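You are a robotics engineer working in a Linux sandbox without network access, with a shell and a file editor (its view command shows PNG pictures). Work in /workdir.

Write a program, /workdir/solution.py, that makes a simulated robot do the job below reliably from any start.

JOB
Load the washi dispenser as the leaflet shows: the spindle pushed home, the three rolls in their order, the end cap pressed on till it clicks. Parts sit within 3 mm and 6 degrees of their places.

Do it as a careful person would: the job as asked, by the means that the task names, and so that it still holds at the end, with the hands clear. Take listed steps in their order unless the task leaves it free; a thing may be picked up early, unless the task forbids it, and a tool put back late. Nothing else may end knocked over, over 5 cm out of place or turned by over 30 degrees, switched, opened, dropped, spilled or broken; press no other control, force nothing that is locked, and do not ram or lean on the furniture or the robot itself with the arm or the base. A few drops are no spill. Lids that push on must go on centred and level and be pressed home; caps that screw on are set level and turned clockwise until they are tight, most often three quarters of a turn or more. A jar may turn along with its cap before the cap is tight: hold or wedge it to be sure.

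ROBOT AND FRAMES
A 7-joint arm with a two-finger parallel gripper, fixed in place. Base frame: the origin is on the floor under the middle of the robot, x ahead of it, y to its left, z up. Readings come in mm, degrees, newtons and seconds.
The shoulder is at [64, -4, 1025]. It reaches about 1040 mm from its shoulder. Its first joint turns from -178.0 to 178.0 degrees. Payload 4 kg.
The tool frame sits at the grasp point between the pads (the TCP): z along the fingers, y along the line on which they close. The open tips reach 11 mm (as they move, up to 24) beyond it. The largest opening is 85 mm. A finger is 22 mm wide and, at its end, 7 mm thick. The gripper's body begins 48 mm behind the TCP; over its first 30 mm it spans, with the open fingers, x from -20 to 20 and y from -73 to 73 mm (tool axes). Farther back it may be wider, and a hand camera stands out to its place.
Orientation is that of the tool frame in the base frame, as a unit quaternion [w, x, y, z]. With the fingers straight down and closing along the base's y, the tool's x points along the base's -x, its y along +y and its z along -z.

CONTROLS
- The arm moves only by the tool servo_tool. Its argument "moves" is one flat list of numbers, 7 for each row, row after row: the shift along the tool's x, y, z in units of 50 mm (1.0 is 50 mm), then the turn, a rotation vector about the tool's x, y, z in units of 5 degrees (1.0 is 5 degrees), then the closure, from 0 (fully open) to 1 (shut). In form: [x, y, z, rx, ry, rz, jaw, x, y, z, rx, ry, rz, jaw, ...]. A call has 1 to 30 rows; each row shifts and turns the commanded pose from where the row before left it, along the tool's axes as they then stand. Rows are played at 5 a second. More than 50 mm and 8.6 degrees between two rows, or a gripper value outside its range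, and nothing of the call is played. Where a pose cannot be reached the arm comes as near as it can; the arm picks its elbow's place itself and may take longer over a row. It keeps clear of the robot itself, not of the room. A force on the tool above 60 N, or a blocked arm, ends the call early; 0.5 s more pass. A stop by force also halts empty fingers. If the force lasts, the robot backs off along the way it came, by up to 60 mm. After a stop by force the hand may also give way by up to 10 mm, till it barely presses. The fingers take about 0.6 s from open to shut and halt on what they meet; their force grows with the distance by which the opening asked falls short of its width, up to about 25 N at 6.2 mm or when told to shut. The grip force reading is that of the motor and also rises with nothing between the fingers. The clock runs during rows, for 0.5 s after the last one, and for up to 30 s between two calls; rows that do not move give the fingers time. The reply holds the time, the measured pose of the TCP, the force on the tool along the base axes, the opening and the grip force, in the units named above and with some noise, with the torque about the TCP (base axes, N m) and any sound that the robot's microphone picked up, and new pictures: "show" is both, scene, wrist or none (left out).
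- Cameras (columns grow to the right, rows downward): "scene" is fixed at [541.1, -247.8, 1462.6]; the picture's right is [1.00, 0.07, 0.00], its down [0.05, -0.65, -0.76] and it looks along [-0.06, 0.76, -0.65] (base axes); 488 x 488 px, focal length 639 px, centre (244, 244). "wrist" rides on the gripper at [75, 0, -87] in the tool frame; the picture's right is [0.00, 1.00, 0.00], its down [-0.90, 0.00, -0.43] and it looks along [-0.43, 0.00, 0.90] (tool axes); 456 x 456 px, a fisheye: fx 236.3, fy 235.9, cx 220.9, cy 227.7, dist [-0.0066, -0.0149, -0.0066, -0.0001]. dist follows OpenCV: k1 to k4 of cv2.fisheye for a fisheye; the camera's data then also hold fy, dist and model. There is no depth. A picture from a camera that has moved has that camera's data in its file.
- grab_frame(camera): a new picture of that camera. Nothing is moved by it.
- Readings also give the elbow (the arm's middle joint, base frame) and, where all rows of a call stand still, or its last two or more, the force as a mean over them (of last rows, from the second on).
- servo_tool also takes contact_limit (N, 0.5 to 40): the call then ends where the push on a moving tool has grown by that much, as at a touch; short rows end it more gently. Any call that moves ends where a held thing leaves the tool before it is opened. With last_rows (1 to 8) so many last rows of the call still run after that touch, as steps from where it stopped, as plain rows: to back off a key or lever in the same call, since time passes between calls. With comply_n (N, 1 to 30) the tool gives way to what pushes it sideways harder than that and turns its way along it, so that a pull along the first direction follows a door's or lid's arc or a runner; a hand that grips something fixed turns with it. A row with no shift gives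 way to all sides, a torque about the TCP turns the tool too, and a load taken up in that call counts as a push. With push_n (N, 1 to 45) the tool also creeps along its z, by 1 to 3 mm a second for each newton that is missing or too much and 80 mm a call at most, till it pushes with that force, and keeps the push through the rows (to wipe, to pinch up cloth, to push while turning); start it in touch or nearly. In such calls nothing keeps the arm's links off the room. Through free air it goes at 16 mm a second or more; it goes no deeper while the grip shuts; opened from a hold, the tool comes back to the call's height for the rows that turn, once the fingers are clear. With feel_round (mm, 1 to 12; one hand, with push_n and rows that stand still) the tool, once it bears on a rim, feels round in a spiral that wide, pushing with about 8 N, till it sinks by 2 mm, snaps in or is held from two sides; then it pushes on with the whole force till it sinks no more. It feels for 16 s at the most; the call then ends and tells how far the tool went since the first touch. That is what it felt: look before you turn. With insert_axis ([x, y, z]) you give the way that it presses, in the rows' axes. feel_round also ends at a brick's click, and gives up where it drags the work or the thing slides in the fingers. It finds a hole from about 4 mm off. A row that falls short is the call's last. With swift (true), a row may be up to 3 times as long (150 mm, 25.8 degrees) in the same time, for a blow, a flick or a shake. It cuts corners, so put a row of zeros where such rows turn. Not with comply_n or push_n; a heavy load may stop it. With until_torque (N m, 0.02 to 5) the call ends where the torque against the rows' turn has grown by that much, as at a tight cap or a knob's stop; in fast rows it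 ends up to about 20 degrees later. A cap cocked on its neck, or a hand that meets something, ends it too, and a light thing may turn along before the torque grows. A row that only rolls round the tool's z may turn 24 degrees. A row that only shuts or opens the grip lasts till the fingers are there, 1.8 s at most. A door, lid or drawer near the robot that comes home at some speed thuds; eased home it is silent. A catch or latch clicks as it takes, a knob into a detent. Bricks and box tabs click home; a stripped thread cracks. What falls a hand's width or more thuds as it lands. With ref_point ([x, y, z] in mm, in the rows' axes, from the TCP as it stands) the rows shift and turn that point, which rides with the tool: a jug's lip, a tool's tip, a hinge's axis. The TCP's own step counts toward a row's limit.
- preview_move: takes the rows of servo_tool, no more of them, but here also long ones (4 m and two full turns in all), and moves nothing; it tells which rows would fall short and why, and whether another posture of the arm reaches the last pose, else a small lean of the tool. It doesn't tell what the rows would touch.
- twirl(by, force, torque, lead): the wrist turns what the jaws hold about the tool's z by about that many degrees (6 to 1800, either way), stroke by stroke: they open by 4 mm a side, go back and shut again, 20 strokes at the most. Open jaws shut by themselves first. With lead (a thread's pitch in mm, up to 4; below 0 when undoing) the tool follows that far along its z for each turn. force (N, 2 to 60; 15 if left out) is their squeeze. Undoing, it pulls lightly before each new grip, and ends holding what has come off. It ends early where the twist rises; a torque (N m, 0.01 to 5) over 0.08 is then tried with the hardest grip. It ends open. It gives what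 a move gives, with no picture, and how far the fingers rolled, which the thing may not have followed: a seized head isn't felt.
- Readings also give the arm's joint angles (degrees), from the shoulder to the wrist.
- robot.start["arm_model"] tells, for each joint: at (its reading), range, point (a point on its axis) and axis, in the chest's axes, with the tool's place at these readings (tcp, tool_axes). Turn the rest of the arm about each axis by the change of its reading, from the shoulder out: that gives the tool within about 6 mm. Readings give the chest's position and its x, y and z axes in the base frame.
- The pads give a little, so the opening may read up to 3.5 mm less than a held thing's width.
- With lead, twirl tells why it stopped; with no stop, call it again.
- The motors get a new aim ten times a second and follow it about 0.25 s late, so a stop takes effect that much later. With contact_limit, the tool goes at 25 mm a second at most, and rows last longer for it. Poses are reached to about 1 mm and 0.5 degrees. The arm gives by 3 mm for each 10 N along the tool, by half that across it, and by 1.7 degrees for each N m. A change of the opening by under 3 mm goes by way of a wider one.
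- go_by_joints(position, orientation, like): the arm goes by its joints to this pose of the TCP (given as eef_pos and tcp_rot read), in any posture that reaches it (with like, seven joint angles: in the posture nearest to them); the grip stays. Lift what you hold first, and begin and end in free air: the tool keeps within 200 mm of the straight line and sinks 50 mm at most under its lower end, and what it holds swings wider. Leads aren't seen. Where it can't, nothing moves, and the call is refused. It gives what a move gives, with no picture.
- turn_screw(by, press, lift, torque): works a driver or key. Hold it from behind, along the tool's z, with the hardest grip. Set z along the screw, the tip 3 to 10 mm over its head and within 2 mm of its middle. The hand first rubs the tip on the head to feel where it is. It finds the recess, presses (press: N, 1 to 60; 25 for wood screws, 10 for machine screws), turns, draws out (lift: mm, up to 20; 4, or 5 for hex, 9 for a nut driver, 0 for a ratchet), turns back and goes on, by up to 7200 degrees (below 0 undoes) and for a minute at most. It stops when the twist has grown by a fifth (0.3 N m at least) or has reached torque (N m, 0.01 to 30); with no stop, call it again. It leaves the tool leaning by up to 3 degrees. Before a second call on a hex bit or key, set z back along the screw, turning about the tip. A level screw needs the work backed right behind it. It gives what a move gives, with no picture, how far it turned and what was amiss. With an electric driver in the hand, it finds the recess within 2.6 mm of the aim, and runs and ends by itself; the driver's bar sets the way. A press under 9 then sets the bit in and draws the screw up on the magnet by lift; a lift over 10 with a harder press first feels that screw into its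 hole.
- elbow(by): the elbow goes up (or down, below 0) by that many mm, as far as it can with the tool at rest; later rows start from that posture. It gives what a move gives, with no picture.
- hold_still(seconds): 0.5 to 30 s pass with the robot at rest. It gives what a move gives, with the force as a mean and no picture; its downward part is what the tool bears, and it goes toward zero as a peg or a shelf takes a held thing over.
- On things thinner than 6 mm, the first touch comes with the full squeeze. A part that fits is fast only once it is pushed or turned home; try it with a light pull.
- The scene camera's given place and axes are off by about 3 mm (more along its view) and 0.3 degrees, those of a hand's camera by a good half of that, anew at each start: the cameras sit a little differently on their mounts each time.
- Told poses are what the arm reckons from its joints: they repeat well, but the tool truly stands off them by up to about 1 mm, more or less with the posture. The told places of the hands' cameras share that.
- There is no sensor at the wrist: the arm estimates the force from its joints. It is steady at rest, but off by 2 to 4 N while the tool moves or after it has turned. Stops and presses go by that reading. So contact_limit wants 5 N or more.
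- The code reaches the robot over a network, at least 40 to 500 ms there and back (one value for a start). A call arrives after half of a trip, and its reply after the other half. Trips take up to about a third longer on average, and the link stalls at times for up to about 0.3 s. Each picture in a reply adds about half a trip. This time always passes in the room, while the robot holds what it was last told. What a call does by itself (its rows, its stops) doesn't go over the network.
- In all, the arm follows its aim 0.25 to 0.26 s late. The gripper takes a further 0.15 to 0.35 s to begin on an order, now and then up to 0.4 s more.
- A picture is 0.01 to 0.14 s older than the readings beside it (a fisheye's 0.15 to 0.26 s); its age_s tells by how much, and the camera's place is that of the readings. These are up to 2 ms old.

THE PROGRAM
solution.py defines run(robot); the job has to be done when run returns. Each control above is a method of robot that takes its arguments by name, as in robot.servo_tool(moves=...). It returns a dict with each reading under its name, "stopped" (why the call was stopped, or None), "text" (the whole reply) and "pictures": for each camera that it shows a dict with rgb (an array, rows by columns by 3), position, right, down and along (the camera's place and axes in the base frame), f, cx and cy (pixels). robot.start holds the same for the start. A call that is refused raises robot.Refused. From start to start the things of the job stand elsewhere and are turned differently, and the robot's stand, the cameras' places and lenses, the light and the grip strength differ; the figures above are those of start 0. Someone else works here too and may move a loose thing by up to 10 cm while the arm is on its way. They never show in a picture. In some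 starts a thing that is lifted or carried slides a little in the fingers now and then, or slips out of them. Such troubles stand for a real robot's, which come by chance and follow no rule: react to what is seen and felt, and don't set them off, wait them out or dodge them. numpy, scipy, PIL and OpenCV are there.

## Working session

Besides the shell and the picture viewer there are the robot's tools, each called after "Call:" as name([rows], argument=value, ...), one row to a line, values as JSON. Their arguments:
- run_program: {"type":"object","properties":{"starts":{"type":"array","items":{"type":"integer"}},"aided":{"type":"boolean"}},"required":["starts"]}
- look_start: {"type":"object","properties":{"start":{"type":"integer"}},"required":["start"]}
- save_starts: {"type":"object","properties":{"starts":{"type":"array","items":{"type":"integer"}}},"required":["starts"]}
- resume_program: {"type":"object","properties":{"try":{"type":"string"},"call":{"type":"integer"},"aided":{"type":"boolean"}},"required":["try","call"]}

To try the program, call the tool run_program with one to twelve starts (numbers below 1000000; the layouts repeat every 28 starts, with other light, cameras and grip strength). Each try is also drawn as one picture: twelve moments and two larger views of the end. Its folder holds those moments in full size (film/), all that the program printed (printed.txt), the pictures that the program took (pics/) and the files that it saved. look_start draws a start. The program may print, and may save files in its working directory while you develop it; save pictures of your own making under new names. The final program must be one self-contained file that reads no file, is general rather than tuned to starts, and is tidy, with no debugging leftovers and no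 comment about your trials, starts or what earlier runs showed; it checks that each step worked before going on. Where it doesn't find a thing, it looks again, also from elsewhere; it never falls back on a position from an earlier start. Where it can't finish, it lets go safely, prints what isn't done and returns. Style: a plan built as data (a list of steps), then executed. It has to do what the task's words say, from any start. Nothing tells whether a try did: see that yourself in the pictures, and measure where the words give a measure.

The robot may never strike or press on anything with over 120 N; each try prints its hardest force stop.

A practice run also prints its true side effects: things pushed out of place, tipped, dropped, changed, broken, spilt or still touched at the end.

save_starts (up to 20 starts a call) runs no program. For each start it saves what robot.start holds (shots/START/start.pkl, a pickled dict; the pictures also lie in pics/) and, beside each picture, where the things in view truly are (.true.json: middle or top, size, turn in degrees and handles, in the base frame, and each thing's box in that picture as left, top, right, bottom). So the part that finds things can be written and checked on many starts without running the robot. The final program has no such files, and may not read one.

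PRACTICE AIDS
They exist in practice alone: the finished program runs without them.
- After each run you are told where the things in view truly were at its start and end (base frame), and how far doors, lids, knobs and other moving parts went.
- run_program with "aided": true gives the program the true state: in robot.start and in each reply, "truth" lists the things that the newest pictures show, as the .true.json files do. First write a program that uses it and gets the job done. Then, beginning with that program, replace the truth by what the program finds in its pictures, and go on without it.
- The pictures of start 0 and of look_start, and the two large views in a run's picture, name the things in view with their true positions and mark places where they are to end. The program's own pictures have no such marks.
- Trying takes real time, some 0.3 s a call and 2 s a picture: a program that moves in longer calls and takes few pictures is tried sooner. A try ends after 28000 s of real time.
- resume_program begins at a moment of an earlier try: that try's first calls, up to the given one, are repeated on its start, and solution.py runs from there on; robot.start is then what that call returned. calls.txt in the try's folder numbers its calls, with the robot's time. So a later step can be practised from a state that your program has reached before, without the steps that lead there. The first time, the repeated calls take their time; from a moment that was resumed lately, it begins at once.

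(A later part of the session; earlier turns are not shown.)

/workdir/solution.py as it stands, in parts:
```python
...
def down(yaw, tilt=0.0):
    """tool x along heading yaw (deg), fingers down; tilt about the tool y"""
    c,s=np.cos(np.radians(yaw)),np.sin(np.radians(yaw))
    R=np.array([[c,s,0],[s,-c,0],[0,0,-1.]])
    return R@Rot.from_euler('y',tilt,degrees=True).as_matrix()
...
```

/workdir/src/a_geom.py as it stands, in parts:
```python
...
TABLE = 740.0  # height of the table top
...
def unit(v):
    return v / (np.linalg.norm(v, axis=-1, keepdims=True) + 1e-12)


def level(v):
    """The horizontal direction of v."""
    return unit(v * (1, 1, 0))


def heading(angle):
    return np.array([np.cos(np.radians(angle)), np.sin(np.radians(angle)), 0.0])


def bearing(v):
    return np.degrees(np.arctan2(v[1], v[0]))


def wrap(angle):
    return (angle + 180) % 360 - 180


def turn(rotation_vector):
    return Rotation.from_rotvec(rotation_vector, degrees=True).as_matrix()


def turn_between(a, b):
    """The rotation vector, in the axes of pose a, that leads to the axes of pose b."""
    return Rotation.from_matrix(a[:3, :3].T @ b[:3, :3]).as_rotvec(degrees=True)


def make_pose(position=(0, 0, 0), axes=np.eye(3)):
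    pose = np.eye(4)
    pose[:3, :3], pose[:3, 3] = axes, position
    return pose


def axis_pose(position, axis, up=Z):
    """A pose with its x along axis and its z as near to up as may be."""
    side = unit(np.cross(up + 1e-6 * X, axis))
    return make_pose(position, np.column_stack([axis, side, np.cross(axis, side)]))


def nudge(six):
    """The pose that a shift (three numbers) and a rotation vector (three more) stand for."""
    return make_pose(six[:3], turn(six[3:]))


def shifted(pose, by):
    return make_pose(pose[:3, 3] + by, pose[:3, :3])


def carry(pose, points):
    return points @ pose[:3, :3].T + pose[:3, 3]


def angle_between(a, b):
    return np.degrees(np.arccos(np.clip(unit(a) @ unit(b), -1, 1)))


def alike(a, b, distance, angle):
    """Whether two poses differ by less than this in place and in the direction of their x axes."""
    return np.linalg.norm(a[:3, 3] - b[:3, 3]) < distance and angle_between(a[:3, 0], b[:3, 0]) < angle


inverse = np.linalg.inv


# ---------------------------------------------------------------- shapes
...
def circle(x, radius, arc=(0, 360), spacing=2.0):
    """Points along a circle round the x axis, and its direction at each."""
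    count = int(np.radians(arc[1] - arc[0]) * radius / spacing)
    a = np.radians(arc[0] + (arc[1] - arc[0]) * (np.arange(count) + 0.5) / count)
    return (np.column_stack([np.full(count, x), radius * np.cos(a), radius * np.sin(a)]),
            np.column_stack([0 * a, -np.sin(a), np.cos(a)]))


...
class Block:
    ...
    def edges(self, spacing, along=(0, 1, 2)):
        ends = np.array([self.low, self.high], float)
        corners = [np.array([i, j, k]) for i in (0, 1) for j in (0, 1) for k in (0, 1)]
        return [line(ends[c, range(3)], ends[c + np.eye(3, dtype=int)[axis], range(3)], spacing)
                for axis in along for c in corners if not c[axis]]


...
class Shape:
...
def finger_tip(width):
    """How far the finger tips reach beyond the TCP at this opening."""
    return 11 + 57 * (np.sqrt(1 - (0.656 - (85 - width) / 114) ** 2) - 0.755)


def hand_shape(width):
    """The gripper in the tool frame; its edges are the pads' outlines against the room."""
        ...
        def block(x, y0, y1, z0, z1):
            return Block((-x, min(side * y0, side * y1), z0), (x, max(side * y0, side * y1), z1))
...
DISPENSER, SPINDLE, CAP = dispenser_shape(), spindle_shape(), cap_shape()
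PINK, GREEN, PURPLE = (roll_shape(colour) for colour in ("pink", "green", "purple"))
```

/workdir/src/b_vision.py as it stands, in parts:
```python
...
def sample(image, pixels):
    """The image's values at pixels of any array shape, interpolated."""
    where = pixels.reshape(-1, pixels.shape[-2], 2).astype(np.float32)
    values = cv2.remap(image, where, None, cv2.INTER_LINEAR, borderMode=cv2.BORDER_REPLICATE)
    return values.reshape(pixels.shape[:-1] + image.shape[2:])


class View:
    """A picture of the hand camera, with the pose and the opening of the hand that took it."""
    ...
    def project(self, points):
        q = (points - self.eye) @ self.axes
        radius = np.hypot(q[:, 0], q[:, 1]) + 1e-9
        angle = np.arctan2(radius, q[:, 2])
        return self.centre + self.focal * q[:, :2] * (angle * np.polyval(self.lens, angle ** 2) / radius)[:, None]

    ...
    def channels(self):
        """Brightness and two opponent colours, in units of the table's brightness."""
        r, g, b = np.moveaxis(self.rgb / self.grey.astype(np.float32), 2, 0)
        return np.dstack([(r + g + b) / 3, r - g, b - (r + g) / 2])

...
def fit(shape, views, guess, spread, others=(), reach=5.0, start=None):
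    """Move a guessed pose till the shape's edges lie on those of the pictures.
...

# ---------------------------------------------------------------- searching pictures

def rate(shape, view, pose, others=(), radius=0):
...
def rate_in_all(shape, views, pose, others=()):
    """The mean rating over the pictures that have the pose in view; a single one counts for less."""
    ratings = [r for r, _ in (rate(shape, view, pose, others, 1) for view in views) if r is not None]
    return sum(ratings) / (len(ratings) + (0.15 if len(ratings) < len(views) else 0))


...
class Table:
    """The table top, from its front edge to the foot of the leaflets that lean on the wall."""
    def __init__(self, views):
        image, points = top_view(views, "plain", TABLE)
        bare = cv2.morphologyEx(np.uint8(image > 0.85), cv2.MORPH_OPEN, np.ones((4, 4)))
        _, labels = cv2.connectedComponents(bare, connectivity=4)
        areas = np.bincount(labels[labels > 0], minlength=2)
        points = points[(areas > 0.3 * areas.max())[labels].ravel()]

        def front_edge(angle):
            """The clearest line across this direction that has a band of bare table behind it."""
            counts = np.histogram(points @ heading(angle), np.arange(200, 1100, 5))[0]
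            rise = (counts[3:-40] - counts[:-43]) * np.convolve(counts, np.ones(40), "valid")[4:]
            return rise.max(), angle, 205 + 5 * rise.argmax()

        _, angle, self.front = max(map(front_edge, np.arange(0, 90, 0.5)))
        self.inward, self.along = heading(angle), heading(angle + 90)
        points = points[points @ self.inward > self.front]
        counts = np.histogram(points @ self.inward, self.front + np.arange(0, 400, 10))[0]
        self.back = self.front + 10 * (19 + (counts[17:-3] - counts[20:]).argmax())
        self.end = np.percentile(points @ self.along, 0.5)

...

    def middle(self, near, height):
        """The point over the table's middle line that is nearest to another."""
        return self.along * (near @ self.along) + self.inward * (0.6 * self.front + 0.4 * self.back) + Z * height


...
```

```bash
cd /workdir; sed -n 30,60p runs/007_start13/printed.txt | grep -E "^(cap|front|truth)" | cut -c1-150; python - <<'E'
s=open('src/b_vision.py').read()
s=s.replace('''    def middle(self''','''    def clearance(self, points):
        """How far the points keep from the leaflets and the wall."""
        return (self.back + np.minimum(0.27 * (points[:, 2] - TABLE), 75) - points @ self.inward).min()

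    def middle(self''').replace("self.back = self.front + 10 * (19 + (counts","self.back = self.front + 10 * (20 + (counts")
s=s.replace('''# ---------------------------------------------------------------- searching pictures
''','''def fit_widely(shape, views, guess, spread, others=(), shift=3.0):
    """The best of the fits that begin at the guess and a little off it."""
    starts = [guess] + [guess @ make_pose(shift * way) for way in (X, -X, Z, -Z)]
    return max((fit(shape, views, guess, spread, others, start=start) for start in starts), key=lambda f: f[1])


def turned_to_its_hole(pose, view):
    """The cap's pose, turned round if need be, so that the hole lies on its inner face."""
    eye = carry(inverse(pose), view.eye)
    if abs(unit(eye)[0]) < 0.3:
        return pose
    middle, ring = (sample(view.channels[..., 0], view.project(carry(pose, circle(np.sign(eye[0]) * 7.3, r)[0]))).mean()
                    for r in (3.0, 10.0))
    return pose if (middle < 0.85 * ring) == (eye[0] < 0) else pose @ HALF_TURN


# ---------------------------------------------------------------- searching pictures
''')
open('src/b_vision.py','w').write(s)
s=open('src/a_geom.py').read()
s=s.replace("inverse = np.linalg.inv\n","inverse = np.linalg.inv\nHALF_TURN = make_pose(axes=turn(180 * Z))\n")
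open('src/a_geom.py','w').write(s)
E
cat > src/c_arm.py <<'E'


# ---------------------------------------------------------------- the arm

SHOULDER = np.array([62.0, -4.0, 1025.0])
WRIST = 309.5           # from the wrist's middle to the TCP
REACH = 715.0           # of the wrist from the shoulder, with the elbow still bent
CARRY = TABLE + 135     # height of the TCP at which a held part clears everything on the table
OPEN = 85.0
CAMERA_BODY = Block((40, -28, -135), (112, 28, -72))


class Trouble(Exception):
    """A step did not go as planned."""


def hand_down(position, yaw):
    return axis_pose(position, heading(yaw), -Z)


def overreach(tool):
    return np.linalg.norm(carry(tool, -WRIST * Z) - SHOULDER) - REACH


def within_reach(tool):
    """The pose, leaned towards the robot as far as the arm needs."""
    hinge = np.cross(level(tool[:3, 3]), Z)
    leaned = [make_pose(tool[:3, 3], turn(lean * hinge) @ tool[:3, :3]) for lean in range(0, 40, 2)]
    return next((pose for pose in leaned if overreach(pose) <= 0), leaned[-1])


def wrist_angle(tool):
    """About what the last joint reads when the fingers point down."""
    return wrap(bearing(tool[:3, 0]) - bearing(tool[:3, 3] - SHOULDER))


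def backed(tool, distance):
    return tool @ make_pose(-distance * Z)


class Arm:
    """Moves the tool to poses. Rows count from the commanded pose, which is kept as the aim."""

    def __init__(self, robot):
        self.robot = robot
        self.opening = OPEN
        self.camera_shift = np.zeros(3)
        self.sounds = []
        self.note(robot.start)
        self.aim = self.pose

    def note(self, reply):
        w, x, y, z = reply["tcp_rot"]
        self.pose = make_pose(reply["eef_pos"], Rotation.from_quat([x, y, z, w]).as_matrix())
        self.width, self.wrist = reply["width"], reply["joint angles"][-1]
        self.sounds.append(str(reply.get("heard", "")))
        self.reply = reply

    def play(self, poses, **options):
        """One call, with a row for each pose; tells whether it ran to its end."""
        moves = []
        for pose in poses:
            moves += [*carry(inverse(self.aim), pose[:3, 3]) / 50, *turn_between(self.aim, pose) / 5,
                      1 - self.opening / OPEN]
            self.aim = pose
        self.note(self.robot.servo_tool(moves=[float(number) for number in moves], **options))
        if self.reply["stopped"]:
            self.aim = self.pose
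        return not self.reply["stopped"]

    def move(self, *targets, stride=30.0, **options):
        """Go through the targets on straight lines; tells whether nothing stopped the arm."""
        poses = [self.aim]
        for target in targets:
            start = poses[-1]
            six = np.append(carry(inverse(start), target[:3, 3]), turn_between(start, target))
            count = int(max(np.linalg.norm(six[:3]) / stride, np.linalg.norm(six[3:]) / 8)) + 1
            poses += [start @ nudge(six * (k + 1) / count) for k in range(count)]
        return all(self.play(poses[k:k + 30], **options) for k in range(1, len(poses), 30))

    def settle(self, target, **options):
        """Go to a pose near by, and make up for what the joints' friction leaves of the way."""
        for _ in range(3):
            miss = target[:3, 3] - self.pose[:3, 3]
            if np.linalg.norm(miss) < 0.4 and np.linalg.norm(turn_between(self.aim, target)) < 0.5:
                break
            if not self.move(make_pose(self.aim[:3, 3] + miss, target[:3, :3]), stride=3, **options):
                return False
        return True

    def travel(self, target, table=None):
        """Go by way of the carrying height; a long turn is made over the middle of the table."""
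        first, last = (within_reach(shifted(pose, Z * max(0, CARRY - pose[2, 3]))) for pose in (self.aim, target))
        here = self.wrist + wrap(wrist_angle(first) - self.wrist)
        there = wrist_angle(last)
        if abs(there) > 170:
            there = min(there, there - 360 * np.sign(there), key=lambda angle: abs(angle - here))
        way = []
        if abs(there - here) > 45:
            a, b = (table.middle(pose[:3, 3], pose[2, 3]) if table else pose[:3, 3] for pose in (first, last))
            for share in np.linspace(0, 1, 5):
                place = a + share * (b - a)
                way.append(within_reach(hand_down(place, bearing(place - SHOULDER) + here + share * (there - here))))
        if not self.move(first, *way, last, target):
            raise Trouble(f"the arm was stopped on its way ({self.reply['stopped']})")

    def grip(self, opening):
        self.opening = opening
        self.play([self.aim] * 3)

    def look(self):
        self.play([self.aim] * 2, show="wrist")
        return View(self.reply["pictures"]["wrist"], self.pose, self.width, self.camera_shift)

    def calibrate(self, views):
        """Learn how the camera sits on its mount from where the open fingers show in its pictures."""
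        fits = [(view, *fit(view.hand, [view], view.tool, (3, 3, 3, 0.01, 0.01, 0.01), reach=7)) for view in views]
        shifts = [carry(inverse(pose), view.tool[:3, 3]) for view, pose, support in fits if support > 0.6]
        if shifts:
            shift = np.median(shifts, axis=0)
            self.camera_shift = self.camera_shift + shift
            for view in views:
                view.eye = view.eye + view.tool[:3, :3] @ shift
E
cat > src/d_task.py <<'E'


# ---------------------------------------------------------------- the job

@dataclass
class Step:
    """One part to be loaded. Places are those of its origin along the dispenser's axis."""
    shape: Shape
    place: float     # where it is to end
    entry: float     # where it first meets its seat
    front: float     # where it is lined up, clear of everything
    finish: str      # "home": pushed to its stop, "place": set at its place, "click": pressed on
    diameter: float  # where the fingers take it
    hold_at: float   # where along its axis they take it
    depth: float     # how far their tips reach beyond its axis


PLAN = [
    Step(SPINDLE, place=0.0, entry=20.0, front=27.0, finish="home", diameter=24, hold_at=28, depth=7.5),
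    Step(PINK, place=8.6, entry=55.5, front=70.5, finish="place", diameter=38, hold_at=6, depth=12),
    Step(GREEN, place=23.8, entry=55.5, front=70.5, finish="place", diameter=38, hold_at=6, depth=12),
    Step(PURPLE, place=39.1, entry=55.5, front=70.5, finish="place", diameter=38, hold_at=6, depth=12),
    Step(CAP, place=55.5, entry=63.5, front=70.5, finish="click", diameter=38, hold_at=6, depth=12),
]

SURVEY = [(50, 580), (36, 580), (22, 610), (8, 650)]       # bearing and distance of each picture
PROBES = [(0, 0), (0, 1.2), (0, -1.2), (1.2, 0), (-1.2, 0)]  # sideways and upward, when a part won't go in
DROOP = make_pose(axes=turn(1.8 * Y))                      # of the spindle in its socket
FOUND = 0.36    # least rating of a thing in a search
SURE = 0.55     # least share of its edges that a close picture has to show
TOUCH = 5       # N
ATTEMPTS = 5


def along(distance):
    return make_pose(distance * X)


def rolled(angle):
    return make_pose(axes=turn(angle * X))


def grip_on(step, sense, pitch, lean):
    """The tool's pose in the frame of the part; sense is 1 if the camera is on the outer side.

    The hand is pitched outward and leaned round the axis. The pads stay behind the part's inner
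    face, and the tips over the rest that it lies on.
    """
    sin_pitch, sin_lean = np.abs(np.sin(np.radians([pitch, lean])))
    depth = step.depth - 11 * sin_pitch * (step.shape is SPINDLE) - 12 * sin_lean * (1 if step.shape is SPINDLE else 0.5)
    crossing = make_pose((step.hold_at + 11 * sin_pitch) * X, turn(pitch * Y))
    return crossing @ axis_pose((finger_tip(step.diameter) - depth) * Z, sense * X, -Z)


def hand_points(width):
    blocks = [*hand_shape(width).solids, CAMERA_BODY]
    return np.vstack([points for block in blocks for points, _ in block.edges(12.0)])


class Loader:
    def __init__(self, robot):
        self.arm = Arm(robot)
        self.table = None
        self.poses = {}    # where each thing was last seen
        self.loaded = []   # the steps that are done
        self.held = None   # the step of the part in the hand
        self.in_hand = None  # its pose in the tool frame
        self.taken_at = None  # the tool's pose when it was picked up

    # ------------------------------------------------------------ finding things

    def look(self):
        """Take a picture, and measure in it how the held part sits in the fingers."""
        view = self.arm.look()
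        if self.held:
            if self.arm.width < self.held.diameter - 5:
                raise Trouble("it slipped out of the fingers")
            shape = self.held.shape
            pose, support = fit_widely(shape, [view], view.tool @ self.in_hand, (3, 0.5, 3, 0.01, 4, 0.7))
            if support > 0.45:
                self.in_hand = inverse(view.tool) @ pose
            view.covers.append((shape, view.tool @ self.in_hand))
        return view

    def others(self, shape):
        """The things known to stand on the table or to be loaded, but for this one."""
        return [(other, pose) for other, pose in self.poses.items() if other is not shape]

    def survey(self):
        views = []
        for azimuth, distance in SURVEY:
            self.arm.travel(within_reach(hand_down(heading(azimuth) * distance + Z * (TABLE + 210), azimuth + 90)))
            views.append(self.look())
        self.arm.calibrate(views)
        self.table = Table(views)
        for shape in [DISPENSER] + [step.shape for step in PLAN]:
            self.search_for(shape, views)

    def search_for(self, shape, views):
        hits = search(shape, views, self.table)
        if hits and hits[0][0] > FOUND:
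            self.put(shape, hits[0][1])
        return shape in self.poses

    def find(self, shape):
        """Look along the whole table for a thing whose place isn't known, from two sides."""
        table = self.table
        for side, height in ((1, 190), (-1, 230)):
            if shape in self.poses:
                return
            views = []
            for offset in np.arange(-480, 300, 130)[::side]:
                place = table.middle(table.along * offset, TABLE + height)
                place[:2] *= min(1, 720 / np.hypot(*place[:2]))
                self.arm.travel(within_reach(hand_down(place, bearing(side * table.along))), table)
                views.append(self.look())
            self.search_for(shape, views)
        if shape not in self.poses:
            raise Trouble(f"the {shape.name} is nowhere to be seen")

    def put(self, shape, pose):
        """Note where a thing is; what is loaded goes with the dispenser."""
        self.poses[shape] = pose
        if shape is DISPENSER:
            for step in self.loaded:
                self.poses[step.shape] = pose @ DROOP @ along(step.place)

    def follow(self, shape, views):
        """Measure a thing in close pictures; if it isn't where it was, search them for it."""
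        last = self.poses.pop(shape)
        spread = (5, 5, 1.5, 0.01, 0.01, 5) if shape is DISPENSER else (5, 5, 3, 0.01, 1, 5)
        load = [(step.shape, inverse(last) @ self.poses[step.shape]) for step in self.loaded if shape is DISPENSER]

        def guesses():
            yield last
            yield from (pose for rating, pose in search(shape, views[-1:], self.table) if rating > FOUND)

        for guess in guesses():
            others = [(part, guess @ pose) for part, pose in load]
            pose, support = fit_widely(shape, views, guess, spread, others)
            if support > SURE and rate_in_all(shape, views, pose, others) > FOUND:
                self.put(shape, turned_to_its_hole(pose, views[-1]) if shape is CAP else pose)
                return True
        return False

    # ------------------------------------------------------------ choosing a grip

    def strain(self, tool, points, obstacles):
        """Nought if the hand at this pose is well within reach and clear of the things round it."""
        points = carry(tool, points)
        gap = min((shape.distance(carry(inverse(pose), points)) for shape, pose in obstacles
                   if np.linalg.norm(pose[:3, 3] - tool[:3, 3]) < 220), default=50)
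        return (8 * max(0, 8 - gap) + 1.5 * max(0, 20 - self.table.clearance(points))
                + 5 * max(0, overreach(tool)) + 0.5 * max(0, abs(wrist_angle(tool)) - 160))

    def best_lean_at_seat(self, step, grip, points):
        """The cost of loading a part that is held so, and the lean of the hand for it."""
        seat = self.poses[DISPENSER]
        loose = [(s.shape, self.poses[s.shape]) for s in PLAN[PLAN.index(step) + 1:] if s.shape in self.poses]
        return min((abs(lean) + max(self.strain(seat @ along(x) @ rolled(lean) @ grip, points, loose)
                                    for x in (step.front, step.place)), lean) for lean in range(-18, 19, 6))

    def plan_grip(self, step):
        """The tool's pose for picking a part up, and the part's pose in the tool frame then."""
        pose, obstacles = self.poses[step.shape], self.others(step.shape)
        ways = [pose, pose @ HALF_TURN] if step.finish == "place" else [pose]
        points = hand_points(step.diameter + 14)
        options = []
        for sense in (1, -1):
            for pitch in range(-15, 16, 5):
                at_seat, _ = self.best_lean_at_seat(step, grip_on(step, sense, pitch, 0), points)
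                for way in ways:
                    for lean in range(-20, 21, 4):
                        grip = grip_on(step, sense, pitch, lean)
                        tool = axis_pose(way[:3, 3], way[:3, 0]) @ rolled(lean) @ grip
                        turning = abs(wrist_angle(tool) - self.arm.wrist) + abs(
                            wrist_angle(tool) - wrist_angle(self.poses[DISPENSER] @ grip))
                        cost = at_seat + self.strain(tool, points, obstacles) + abs(lean) + 2 * abs(pitch)
                        options.append((cost + 0.03 * turning, tool, inverse(grip)))
        return min(options, key=lambda option: option[0])[1:]

    # ------------------------------------------------------------ handling a part

    def pick(self, step):
        arm, shape = self.arm, step.shape
        arm.opening = step.diameter + 14
        height = CARRY
        for _ in range(8):
            self.find(DISPENSER)
            self.find(shape)
            tool, in_hand = self.plan_grip(step)
            hover = backed(tool, 42)
            if height < CARRY and alike(arm.aim, hover, 5, 6):
                break
            if alike(arm.aim, shifted(hover, Z * (arm.aim[2, 3] - hover[2, 3])), 25, 20):
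                height = hover[2, 3]
                arm.move(hover, stride=20)
            else:
                height = CARRY
                arm.travel(within_reach(shifted(hover, Z * (CARRY - hover[2, 3]))), self.table)
            self.follow(shape, [self.look()])
        else:
            raise Trouble("it could not be made out clearly")
        arm.move(hover)
        if not arm.move(tool, stride=5, contact_limit=10) and np.linalg.norm(arm.pose[:3, 3] - tool[:3, 3]) > 3:
            arm.move(hover)
            raise Trouble("the fingers met something on the way down")
        arm.grip(0)
        if abs(arm.width - step.diameter + 0.6) > 2.5:
            arm.grip(step.diameter + 14)
            arm.move(hover)
            raise Trouble("the fingers missed it")
        self.held, self.in_hand, self.taken_at = step, in_hand, tool
        del self.poses[shape]
        arm.move(shifted(tool, 30 * Z), stride=15)

    def release(self):
        self.arm.grip(self.held.diameter + 14)
        self.held = None
        self.arm.move(backed(self.arm.aim, 45), stride=15)

    def put_back(self):
        """Set the held part down where it was picked up."""
        step, pose = self.held, self.taken_at @ self.in_hand
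        self.arm.travel(shifted(self.taken_at, 35 * Z), self.table)
        self.arm.move(self.taken_at, stride=3, contact_limit=TOUCH)
        self.release()
        self.put(step.shape, pose)

    def view_dispenser(self, axes):
        """Measure the dispenser from above, with the tool so turned in its frame; returns the pictures."""
        arm, views = self.arm, []
        for _ in range(8):
            self.find(DISPENSER)
            seat = self.poses[DISPENSER]
            tool = seat @ make_pose(28 * X + (CARRY - seat[2, 3]) * Z - 53 * level(axes[:, 0]), axes)
            if views:
                tool = shifted(tool, 75 * min(seat[:3, 1], -seat[:3, 1], key=lambda side: side @ self.table.inward))
            tool = within_reach(tool)
            room = self.table.clearance(carry(tool, hand_points(arm.width)))
            arm.travel(shifted(tool, self.table.inward * min(0, room - 20)), self.table)
            views.append(self.look())
            if not self.follow(DISPENSER, views) or not alike(seat, self.poses[DISPENSER], 15, 10):
                views = []
            if len(views) == 2:
                return views
        raise Trouble("the dispenser could not be made out clearly")

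    def seat_for(self, step, views):
        """The frame along whose axis the part goes in: the socket's, or that of the loaded spindle."""
        socket = self.poses[DISPENSER]
        if step.shape is SPINDLE:
            return socket
        pose, support = fit(SPINDLE, views, socket @ DROOP, (0.7, 0.3, 0.3, 0.01, 0.7, 1), self.others(SPINDLE), 3)
        return pose if support > 0.4 else socket @ DROOP

    def depth_of_held(self, seat):
        return (inverse(seat) @ self.arm.pose @ self.in_hand)[0, 3]

    def insert(self, step):
        arm = self.arm
        for sideways, upward in PROBES:
            cost, lean = self.best_lean_at_seat(step, inverse(self.in_hand), hand_points(step.diameter))
            views = self.view_dispenser((rolled(lean) @ inverse(self.in_hand))[:3, :3])
            cost, lean = self.best_lean_at_seat(step, inverse(self.in_hand), hand_points(step.diameter))
            if cost > 80:
                raise Trouble("there is no room for the hand as it holds the part")
            seat = self.seat_for(step, views)

            def tool_at(x):
                return seat @ make_pose((x, sideways, upward)) @ rolled(lean) @ inverse(self.in_hand)

            arm.travel(shifted(tool_at(step.front), 48 * Z), self.table)
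            if not arm.move(tool_at(step.front), stride=5, contact_limit=10):
                continue
            before = self.poses[DISPENSER]
            views.append(self.look())
            if not self.follow(DISPENSER, views) or not alike(before, self.poses[DISPENSER], 3, 2):
                continue
            seat = self.seat_for(step, views)
            arm.move(tool_at(step.entry + 4), stride=3, contact_limit=10)
            arm.settle(tool_at(step.entry + 4))
            if self.push(step, seat):
                return
            arm.move(shifted(arm.aim, seat[:3, 0] * (step.front - self.depth_of_held(seat))), stride=4)
        raise Trouble("it would not go in")

    def push(self, step, seat):
        """Slide the lined-up part in; tells whether it got to its place."""
        arm = self.arm

        def slide_to(x, limit=TOUCH):
            way = seat[:3, 0] * (x - self.depth_of_held(seat))
            return arm.move(shifted(arm.aim, way), stride=1.5, contact_limit=limit)

        arm.sounds.clear()
        slide_to(step.entry - 6)
        if self.depth_of_held(seat) > step.entry - 3:
            return False
        slide_to(step.place - (0 if step.finish == "place" else 5))
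        if step.finish == "click":
            for _ in range(9):
                if "snap" in " ".join(arm.sounds):
                    return True
                arm.move(shifted(arm.aim, -1.5 * seat[:3, 0]))
            return False
        self.look()
        if step.finish == "place":
            arm.settle(shifted(arm.pose, seat[:3, 0] * (step.place - self.depth_of_held(seat))), contact_limit=TOUCH)
        return self.depth_of_held(seat) < step.place + 2

    def load(self, step):
        self.pick(step)
        self.insert(step)
        axes = (inverse(self.poses[DISPENSER]) @ self.arm.aim)[:3, :3]
        self.release()
        self.loaded.append(step)
        self.view_dispenser(axes)

    def let_go(self):
        if self.held and self.arm.width > self.held.diameter - 5:
            self.put_back()
        self.held = None

    def carry_out(self, step):
        for _ in range(ATTEMPTS):
            try:
                self.load(step)
                return True
            except Trouble as trouble:
                print(f"{step.shape.name}: {trouble}")
                self.let_go()
        return False


def run(robot):
    loader = Loader(robot)
    loader.survey()
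    for step in PLAN:
        if not loader.carry_out(step):
            print("Not loaded:", ", ".join(step.shape.name for step in PLAN if step not in loader.loaded))
            break
    else:
        print("The dispenser is loaded.")
    loader.arm.move(within_reach(shifted(loader.arm.aim, 60 * Z)))
E
cat > dev/hook.py <<'E'


# ======== dev hooks
import pickle, sys, time, traceback
np.set_printoptions(precision=1, suppress=True, linewidth=200)
_LOG=[];_TR={};_TXT=[];_L=[None]
NAMES={DISPENSER:'washi dispenser',SPINDLE:'wooden spindle',PINK:'pink washi roll',GREEN:'green washi roll',PURPLE:'purple washi roll',CAP:'end cap'}
def _say(*a): _TXT.append(('%5.1f '%_L[0].arm.reply['time_s'] if _L[0] else '')+' '.join(str(x) for x in a))
def _rel(sh):
    d=_TR.get('washi dispenser');t=_TR.get(NAMES[sh])
    if not d or not t: return None
    H=axis_pose(np.array(d['centre'])-25.7*heading(d['yaw'])+12.5*heading(d['yaw']+90)+Z*18,heading(d['yaw']))
    return carry(inverse(H),np.array(t['centre'],float))-X*18*(sh is SPINDLE)
_note=Arm.note
def _note2(s,r):
    _note(s,r)
    for t in r.get('truth') or []: _TR[t['name']]=t
    if r.get('stopped') or r.get('heard'): _say('   stop:',str(r.get('stopped'))[:70],r.get('heard',''),np.array(r['force']))
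Arm.note=_note2
_look=Arm.look
def _look2(s):
    v=_look(s);f=sys._getframe(2);L=_L[0]
    _LOG.append(dict(tag=f.f_code.co_name,cam='wrist',pic=s.reply['pictures']['wrist'],p=s.pose[:3,3],R=s.pose[:3,:3],w=s.width,truth=dict(_TR),q=s.reply['joint angles'],shift=s.camera_shift,t=s.reply['time_s'],
        held=L.held and L.held.shape.name,in_hand=L.in_hand,poses={k.name:p for k,p in L.poses.items()},n=len(L.loaded)))
    v.k=len(_LOG)-1
    return v
Arm.look=_look2
_fw=fit_widely
def fit_widely(shape,views,guess,*a,**k):
    p,s=_fw(shape,views,guess,*a,**k);who=sys._getframe(1).f_code.co_name
    if who=='look': _say('#%d inhand'%views[-1].k,shape.name,carry(inverse(views[0].tool),p[:3,3]),'pitch %.1f sup %.2f w %.1f'%(np.degrees(np.arcsin(p[:3,0]@views[0].tool[:3,2])),s,_L[0].arm.width))
    else: _say('#%d %s'%(views[-1].k,who),shape.name,len(views),p[:3,3],'yaw %.1f moved %.1f sup %.2f rate %.2f'%(bearing(p[:3,0]),np.linalg.norm(p[:3,3]-guess[:3,3]),s,rate_in_all(shape,views,p,*a[1:2])))
    return p,s
_search=search
def search(shape,views,*a,**k):
    r=_search(shape,views,*a,**k);_say('#%d search'%views[-1].k,shape.name,' '.join('%.2f%s'%(x,p[:3,3].round().astype(int)) for x,p in r[:3]));return r
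def _wrap(cls,name,post):
    f=getattr(cls,name)
    def g(s,*a,**k):
        r=f(s,*a,**k);post(s,r,*a);return r
    setattr(cls,name,g)
_wrap(Loader,'seat_for',lambda s,r,st,v:st.shape is SPINDLE or _say('  seat',carry(inverse(s.poses[DISPENSER]),r[:3,3]),turn_between(s.poses[DISPENSER],r)))
_wrap(Loader,'pick',lambda s,r,st:_say('PICKED',st.shape.name,'sense %+d'%np.sign(s.in_hand[0,0]),'tilt %.0f'%angle_between(s.taken_at[:3,2],-Z),'w',s.arm.width,'q',np.array(s.arm.reply['joint angles']).round()))
_wrap(Loader,'push',lambda s,r,st,seat:_say('PUSHED',st.shape.name,r,(inverse(seat)@s.arm.pose@s.in_hand)[:3,3],'true',_rel(st.shape),'q',np.array(s.arm.reply['joint angles']).round()))
_wrap(Loader,'load',lambda s,r,st:_say('LOADED',st.shape.name,_rel(st.shape)))
_wrap(Loader,'survey',lambda s,r:_say('table %.1f %.0f %.0f %.0f'%(bearing(s.table.inward),s.table.front,s.table.back,s.table.end),s.arm.camera_shift))
_init=Loader.__init__
def _init2(s,r): _init(s,r);_L[0]=s
Loader.__init__=_init2
_print=print
def print(*a): _print(*a);_say('PRINT',*a)
_run=run
def run(robot):
    _LOG.clear();_TR.clear();_TXT.clear();t=time.process_time()
    try: _run(robot)
    except Exception: _print(traceback.format_exc()[-900:])
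    finally:
        _say('cpu %.0f'%(time.process_time()-t),[_rel(s.shape) for s in PLAN])
        pickle.dump(_LOG,open('log.pkl','wb'));open('dev.txt','w').write('\n'.join(_TXT)+'\n')
E
cat > build.sh <<'E'
#!/bin/sh
cd /workdir; if [ "$1" = final ]; then cat src/*.py > solution.py; else cat src/*.py dev/hook.py > solution.py; fi; python -c "import solution"
E
chmod +x build.sh; ./build.sh
```

```text
cap t 151.5 rel [69.66  0.44  9.2 ] cmd [69.  0.  9.] F [ 1.39 -0.31  3.19] w 37.1 False {}
cap t 152.9 rel [67.08  0.12  9.1 ] cmd [67.5 -0.   9. ] F [ 0.92 -0.46  1.38] w 37.1 False {}
cap t 154.3 rel [66.38  0.04  9.  ] cmd [66. -0.  9.] F [ 2.06 -0.31  0.86] w 37.1 False {}
cap t 155.6 rel [64.4  0.6  8.9] cmd [64.5 -0.   9. ] F [ 1.52 -0.43  2.02] w 37.1 False {}
cap t 157.0 rel [63.59 -0.21  8.9 ] cmd [63. -0.  9.] F [ 1.97 -0.3   1.77] w 37.1 False {}
cap t 158.4 rel [63.33  0.27  8.8 ] cmd [61.5 -0.   9. ] F [ 3.86 -2.27  2.78] w 37.1 False {}
cap t 159.8 rel [63.23  0.25  8.6 ] cmd [60. -0.  9.] F [ 6.28 -1.95  3.39] w 37.1 False {}
cap t 161.1 rel [62.87  0.71  8.4 ] cmd [58.5 -0.   9. ] F [ 9.08 -1.53  3.24] w 37.1 False {}
cap t 162.5 rel [61.62  0.26  9.2 ] cmd [57. -0.  9.] F [ 9.9  -0.84  4.28] w 37.1 False {'heard': 'snap'}
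cap t 163.9 rel [60.65  0.74  9.1 ] cmd [55.5 -0.   9. ] F [ 9.87 -1.83  4.53] w 37.1 False {}
cap t 165.3 rel [60.25  0.69  9.  ] cmd [54. -0.  9.] F [12.22 -0.45  5.08] w 37.1 False {}
cap t 166.7 rel [58.53  0.79  8.8 ] cmd [52.5 -0.   9. ] F [10.51 -1.2   2.8 ] w 37.1 False {}
cap t 168.1 rel [56.88  1.09  8.6 ] cmd [51. -0.  9.] F [10.89 -0.94  3.38] w 37.1 False {}
cap t 169.5 rel [54.15  1.15  8.7 ] cmd [49.5 -0.   9. ] F [9.98 0.28 5.03] w 37.1 False {}
cap t 170.8 rel [52.03  1.2   8.7 ] cmd [48. -0.  9.] F [ 9.55 -1.04  2.4 ] w 37.1 False {}
cap t 172.2 rel [52.03  1.2   8.9 ] cmd [46.5 -0.   9. ] F [11.49 -1.21  2.58] w 37.1 False {}
cap t 173.6 rel [48.99  1.33  8.7 ] cmd [45. -0.  9.] F [10.93  0.5   3.41] w 37.1 False {}
```

Call:
run_program(starts=[13,0], aided=true)

```text
start 13: the program ran to its end; ended at 119 s after 62 calls; force stops 0; side effects: none; picture: runs/009_start13/film.png
truly, at the start (base frame, mm): washi dispenser middle [398.0, 432.0, 780.0], turned -97.0 degrees; wooden spindle middle [685.0, 122.0, 760.0], turned 22.0 degrees; pink washi roll middle [580.0, 307.0, 767.0], turned -113.0 degrees; green washi roll middle [547.0, 167.0, 767.0], turned 36.0 degrees; purple washi roll middle [514.0, 212.0, 767.0], turned 36.0 degrees; end cap middle [630.0, 284.0, 767.0], turned 67.0 degrees; roll rest middle [531.0, 190.0, 745.0], turned -54.0 degrees; roll rest middle [605.0, 295.0, 745.0], turned -23.0 degrees; spindle rest middle [688.0, 117.0, 745.0], turned -68.0 degrees; leaflet middle [600.0, 489.0, 883.0], turned -45.0 degrees
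truly, at the end (base frame, mm): washi dispenser middle [398.0, 432.0, 780.0], turned -97.0 degrees; wooden spindle middle [411.0, 437.0, 797.0], turned 0.0 degrees; pink washi roll middle [580.0, 307.0, 767.0], turned -113.0 degrees; green washi roll middle [547.0, 167.0, 767.0], turned 36.0 degrees; purple washi roll middle [514.0, 212.0, 767.0], turned 36.0 degrees; end cap middle [630.0, 284.0, 767.0], turned 67.0 degrees; leaflet middle [600.0, 489.0, 883.0], turned -45.0 degrees; purple bead middle [257.0, 531.0, 757.0], turned -45.0 degrees; knurled end knob middle [296.0, 571.0, 758.0], turned -135.0 degrees; roll rest middle [605.0, 295.0, 745.0], turned -23.0 degrees; roll rest middle [531.0, 190.0, 745.0], turned -54.0 degrees; gold spacer middle [224.0, 564.0, 754.0], turned -45.0 degrees; green bead middle [264.0, 603.0, 757.0], turned -45.0 degrees; bead board middle [244.0, 583.0, 748.0], turned -45.0 degrees; heart bead middle [192.0, 596.0, 760.0], turned -45.0 degrees; gold spacer middle [231.0, 636.0, 754.0], turned -45.0 degrees
. ]), 20), (array([-0.8,  0.6,  0. ]), 20), (array([-0.9,  0.5,  0. ]), 20), (array([-0.9,  0.3,  0. ]), 20), (array([-1. ,  0.2,  0. ]), 20), (array([-1. ,  0.1,  0. ]), 20), (array([-1. , -0.1,  0. ]), 20), (array([-1. , -0.2,  0. ]), 20), (array([-0.9, -0.3,  0. ]), 20), (array([-0.9, -0.5,  0. ]), 20), (array([-0.8, -0.6,  0. ]), 20), (array([-0.7, -0.7,  0. ]), 20), (array([-0.6, -0.8,  0. ]), 20), (array([-0.5, -0.9,  0. ]), 20), (array([-0.4, -0.9,  0. ]), 20), (array([-0.2, -1. ,  0. ]), 20), (array([-0.1, -1. ,  0. ]), 20), (array([ 0., -1.,  0.]), 20), (array([ 0.2, -1. ,  0. ]), 20), (array([ 0.3, -1. ,  0. ]), 20), (array([ 0.4, -0.9,  0. ]), 20), (array([ 0.6, -0.8,  0. ]), 20), (array([ 0.7, -0.7,  0. ]), 20),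 (array([ 0.8, -0.6,  0. ]), 20), (array([ 0.8, -0.5,  0. ]), 20), (array([ 0.9, -0.4,  0. ]), 20), (array([ 1. , -0.3,  0. ]), 20), (array([ 1. , -0.1,  0. ]), 20)])

start 0: the program ran to its end; ended at 79 s after 33 calls; force stops 0; side effects: none; picture: runs/009_start0/film.png
truly, at the start (base frame, mm): washi dispenser middle [455.0, 570.0, 780.0], turned 76.0 degrees; wooden spindle middle [719.0, 250.0, 760.0], turned 37.0 degrees; pink washi roll middle [614.0, 457.0, 767.0], turned -137.0 degrees; green washi roll middle [585.0, 356.0, 767.0], turned 38.0 degrees; purple washi roll middle [551.0, 399.0, 767.0], turned 38.0 degrees; end cap middle [650.0, 416.0, 767.0], turned 43.0 degrees; roll rest middle [569.0, 378.0, 745.0], turned -52.0 degrees; roll rest middle [632.0, 436.0, 745.0], turned -47.0 degrees; purple bead middle [292.0, 637.0, 757.0], turned -45.0 degrees; knurled end knob middle [332.0, 677.0, 758.0], turned -135.0 degrees; leaflet middle [639.0, 639.0, 883.0], turned -45.0 degrees; gold spacer middle [259.0, 670.0, 754.0], turned -45.0 degrees
truly, at the end (base frame, mm): washi dispenser middle [455.0, 570.0, 780.0], turned 76.0 degrees; wooden spindle middle [441.0, 566.0, 797.0], turned -29.0 degrees; pink washi roll middle [614.0, 457.0, 767.0], turned -137.0 degrees; green washi roll middle [585.0, 356.0, 767.0], turned 38.0 degrees; purple washi roll middle [551.0, 399.0, 767.0], turned 38.0 degrees; end cap middle [650.0, 416.0, 767.0], turned 43.0 degrees; purple bead middle [292.0, 637.0, 757.0], turned -45.0 degrees; knurled end knob middle [332.0, 677.0, 758.0], turned -135.0 degrees; leaflet middle [639.0, 639.0, 883.0], turned -45.0 degrees; roll rest middle [569.0, 378.0, 745.0], turned -52.0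 degrees; roll rest middle [632.0, 436.0, 745.0], turned -47.0 degrees; gold spacer middle [259.0, 670.0, 754.0], turned -45.0 degrees; green bead middle [299.0, 709.0, 757.0], turned -45.0 degrees; bead board middle [279.0, 689.0, 748.0], turned -45.0 degrees; heart bead middle [227.0, 702.0, 760.0], turned -45.0 degrees; gold spacer middle [266.0, 742.0, 754.0], turned -45.0 degrees
. ]), 20), (array([-0.8,  0.6,  0. ]), 20), (array([-0.9,  0.5,  0. ]), 20), (array([-0.9,  0.3,  0. ]), 20), (array([-1. ,  0.2,  0. ]), 20), (array([-1. ,  0.1,  0. ]), 20), (array([-1. , -0.1,  0. ]), 20), (array([-1. , -0.2,  0. ]), 20), (array([-0.9, -0.3,  0. ]), 20), (array([-0.9, -0.5,  0. ]), 20), (array([-0.8, -0.6,  0. ]), 20), (array([-0.7, -0.7,  0. ]), 20), (array([-0.6, -0.8,  0. ]), 20), (array([-0.5, -0.9,  0. ]), 20), (array([-0.4, -0.9,  0. ]), 20), (array([-0.2, -1. ,  0. ]), 20), (array([-0.1, -1. ,  0. ]), 20), (array([ 0., -1.,  0.]), 20), (array([ 0.2, -1. ,  0. ]), 20), (array([ 0.3, -1. ,  0. ]), 20), (array([ 0.4, -0.9,  0. ]), 20), (array([ 0.6, -0.8,  0. ]), 20), (array([ 0.7, -0.7,  0. ]), 20), (array([ 0.8, -0.6,  0. ]), 20), (array([ 0.8, -0.5,  0. ]), 20), (array([ 0.9, -0.4,  0. ]), 20), (array([ 1. , -0.3,  0. ]), 20), (array([ 1. , -0.1,  0. ]), 20)])
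```

```bash
cd /workdir; cat runs/009_start13/dev.txt; cat runs/009_start0/dev.txt | tail -22; python - <<'E'
s=open('src/d_task.py').read()
s=s.replace("        self.loaded.append(step)\n","        self.loaded.append(step)\n        self.put(DISPENSER, self.poses[DISPENSER])\n")
open('src/d_task.py','w').write(s)
s=open('dev/hook.py').read()
s=s.replace("_print(traceback.format_exc()[-900:])","_print('\\n'.join(l[:150] for l in traceback.format_exc().split('\\n')[-9:]))")
open('dev/hook.py','w').write(s)
E
./build.sh
```

```text
 15.7 #3 search dispenser 0.52[413 456 797]
 15.7 #3 search spindle 0.49[678 139 759] 0.40[691 106 759] 0.22[621 278 760]
 15.7 #3 search pink roll 0.67[579 307 767] 0.41[583 304 763] 0.23[358 443 772]
 15.7 #3 search green roll 0.57[546 167 766]
 15.7 #3 search purple roll 0.67[513 212 766] 0.44[516 208 762]
 15.7 #3 search end cap 0.58[630 284 766] 0.54[629 284 766] 0.40[370 483 754]
 15.7 table 45.0 460 710 -508 [ 2.4  0.6 -3.3]
 27.2 #4 follow spindle 1 [678.  139.1 760.2] yaw -68.0 moved 0.9 sup 0.84 rate 0.60
 30.1 #5 follow spindle 1 [678.1 139.  761. ] yaw -68.0 moved 0.8 sup 0.85 rate 0.60
 37.0 PICKED spindle sense -1 tilt 1 w 23.4 q [  4.  59. -14.  57.  12.  66.  96.]
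 43.4 #6 inhand spindle [27.2  0.4 18. ] pitch 0.1 sup 0.78 w 23.1
 43.4 #6 follow dispenser 1 [413.6 455.1 796.9] yaw -97.8 moved 1.0 sup 0.80 rate 0.64
 46.9 #7 inhand spindle [27.1  0.4 17.9] pitch 0.1 sup 0.77 w 23.1
 46.9 #7 follow dispenser 2 [414.  455.4 797.6] yaw -97.7 moved 0.8 sup 0.83 rate 0.66
 53.4 #8 inhand spindle [26.9  0.4 18. ] pitch -0.2 sup 0.83 w 23.1
 53.4 #8 follow dispenser 3 [413.8 455.3 798.1] yaw -97.8 moved 0.5 sup 0.81 rate 0.66
 64.0    stop: stopped in row 12: the force on the tool changed by as much as was ask  [ 0.1 -0.8 -1.2]
 65.1 #9 inhand spindle [23.4  0.2 18.2] pitch 4.2 sup 0.45 w 23.1
 65.1 PUSHED spindle False [ 5.3 -0.1 -0.4] true [ 1.2 -0.2  1. ] q [47. 46. -7. 81.  6. 53. 27.]
 70.3 #10 inhand spindle [27.1  0.1 18.3] pitch 0.1 sup 0.82 w 23.1
 70.3 #10 follow dispenser 1 [413.4 455.2 797. ] yaw -97.8 moved 1.1 sup 0.79 rate 0.62
 73.8 #11 inhand spindle [27.   0.5 18. ] pitch 0.0 sup 0.81 w 23.1
 73.8 #11 follow dispenser 2 [413.7 455.2 798. ] yaw -97.8 moved 1.0 sup 0.75 rate 0.66
 80.2 #12 inhand spindle [26.8  0.1 18.2] pitch -0.1 sup 0.84 w 23.1
 80.2 #12 follow dispenser 3 [413.7 455.  798.1] yaw -97.8 moved 0.2 sup 0.73 rate 0.61
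 87.3    stop: stopped in row 7: the force on the tool changed by as much as was aske  [ 1.2 -0.2 -0.9]
 87.3 PUSHED spindle False [19.1 -0.2 -0.1] true [19.4 -1.   1. ] q [45. 45. -8. 84.  8. 51. 27.]
 91.2 #13 inhand spindle [27.2  0.6 17.8] pitch -0.0 sup 0.78 w 23.1
 91.2 #13 follow dispenser 1 [413.9 455.7 797.4] yaw -97.7 moved 1.0 sup 0.92 rate 0.60
 94.6 #14 inhand spindle [27.2  0.1 17.8] pitch 0.0 sup 0.79 w 23.1
 94.6 #14 follow dispenser 2 [414.  455.6 797.6] yaw -97.7 moved 0.3 sup 0.83 rate 0.65
101.1 #15 inhand spindle [27.1  0.  18. ] pitch -0.0 sup 0.83 w 23.1
101.1 #15 follow dispenser 3 [413.8 455.6 798. ] yaw -97.7 moved 0.5 sup 0.80 rate 0.66
111.3    stop: stopped in row 12: the force on the tool changed by as much as was ask  [-0.2  1.8  0.4]
112.5 #16 inhand spindle [23.3  0.4 17.8] pitch 4.6 sup 0.44 w 23.1
112.5 PUSHED spindle True [ 1.8 -0.3 -0.5] true [ 1.2 -0.2 -0. ] q [45. 46. -9. 82.  8. 52. 26.]
118.9 cpu 14 [array([ 1.2, -0.2, -1. ]), array([127.6, 183.4, -31. ]), array([270.6, 167.7, -31. ]), array([229.9, 129.4, -31. ]), array([144.3, 235.8, -31. ])]
 16.1 #3 search dispenser 0.46[437 548 796]
 16.1 #3 search spindle 0.52[709 264 759] 0.43[724 241 761] 0.36[313 698 759]
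 16.1 #3 search pink roll 0.58[614 456 765] 0.28[609 462 769]
 16.1 #3 search green roll 0.62[585 355 766] 0.62[585 355 766] 0.31[583 356 767]
 16.1 #3 search purple roll 0.63[551 398 765] 0.45[553 396 765]
 16.1 #3 search end cap 0.59[650 415 767] 0.59[650 415 766] 0.57[650 416 765]
 16.1 table 45.0 555 825 -460 [ 0.8  2.4 -0.5]
 31.2 #4 follow spindle 1 [706.9 264.4 758.7] yaw -52.8 moved 1.9 sup 0.71 rate 0.52
 34.5 #5 follow spindle 1 [706.9 264.3 758.8] yaw -52.7 moved 0.1 sup 0.81 rate 0.51
 42.3 PICKED spindle sense +1 tilt 1 w 24.0 q [ 27.  71.  32.  30. -30.  82. -64.]
 49.5 #6 inhand spindle [-29.7   0.4  17.5] pitch 0.4 sup 0.88 w 24.0
 49.5 #6 follow dispenser 1 [436.4 547.  795.9] yaw 76.2 moved 0.7 sup 0.85 rate 0.59
 53.3 #7 inhand spindle [-30.    0.   17.3] pitch 0.4 sup 0.84 w 24.0
 53.3 #7 follow dispenser 2 [436.4 546.8 796.1] yaw 76.3 moved 0.3 sup 0.82 rate 0.60
 60.5 #8 inhand spindle [-30.    0.3  17.5] pitch 0.4 sup 0.83 w 24.0
 60.5 #8 follow dispenser 3 [436.4 546.8 796.4] yaw 76.3 moved 0.3 sup 0.75 rate 0.55
 70.8    stop: stopped in row 13: the force on the tool changed by as much as was ask  [-0.5  0.5  1.4]
 72.2 #9 inhand spindle [-30.    0.1  17.8] pitch 0.5 sup 0.73 w 24.0
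 72.2 PUSHED spindle True [ 0.1  0.4 -0.2] true [ 0.4  0.1 -0. ] q [62. 63. 11. 44. -5. 71. 20.]
 79.1 cpu 9 [array([ 0.4,  0.1, -1. ]), array([ -45.5, -194.1,  -31. ]), array([-150.5, -190.4,  -31. ]), array([-117., -147.,  -31.]), array([ -76.6, -239. ,  -31. ])]
```

```bash
cd /workdir; python - <<'E'
s=open('src/d_task.py').read()
s=s.replace('''            pose, support = fit_widely(shape, [view], view.tool @ self.in_hand, (3, 0.5, 3, 0.01, 4, 0.7))
            if support > 0.45:''','''            pose, support = fit_widely(shape, [view], view.tool @ self.in_hand, (3, 0.5, 3, 0.01, 3, 0.7),
                                       self.others(shape))
            if support > 0.5:''')
open('src/d_task.py','w').write(s)
E
./build.sh
```

```text
(no output)
```

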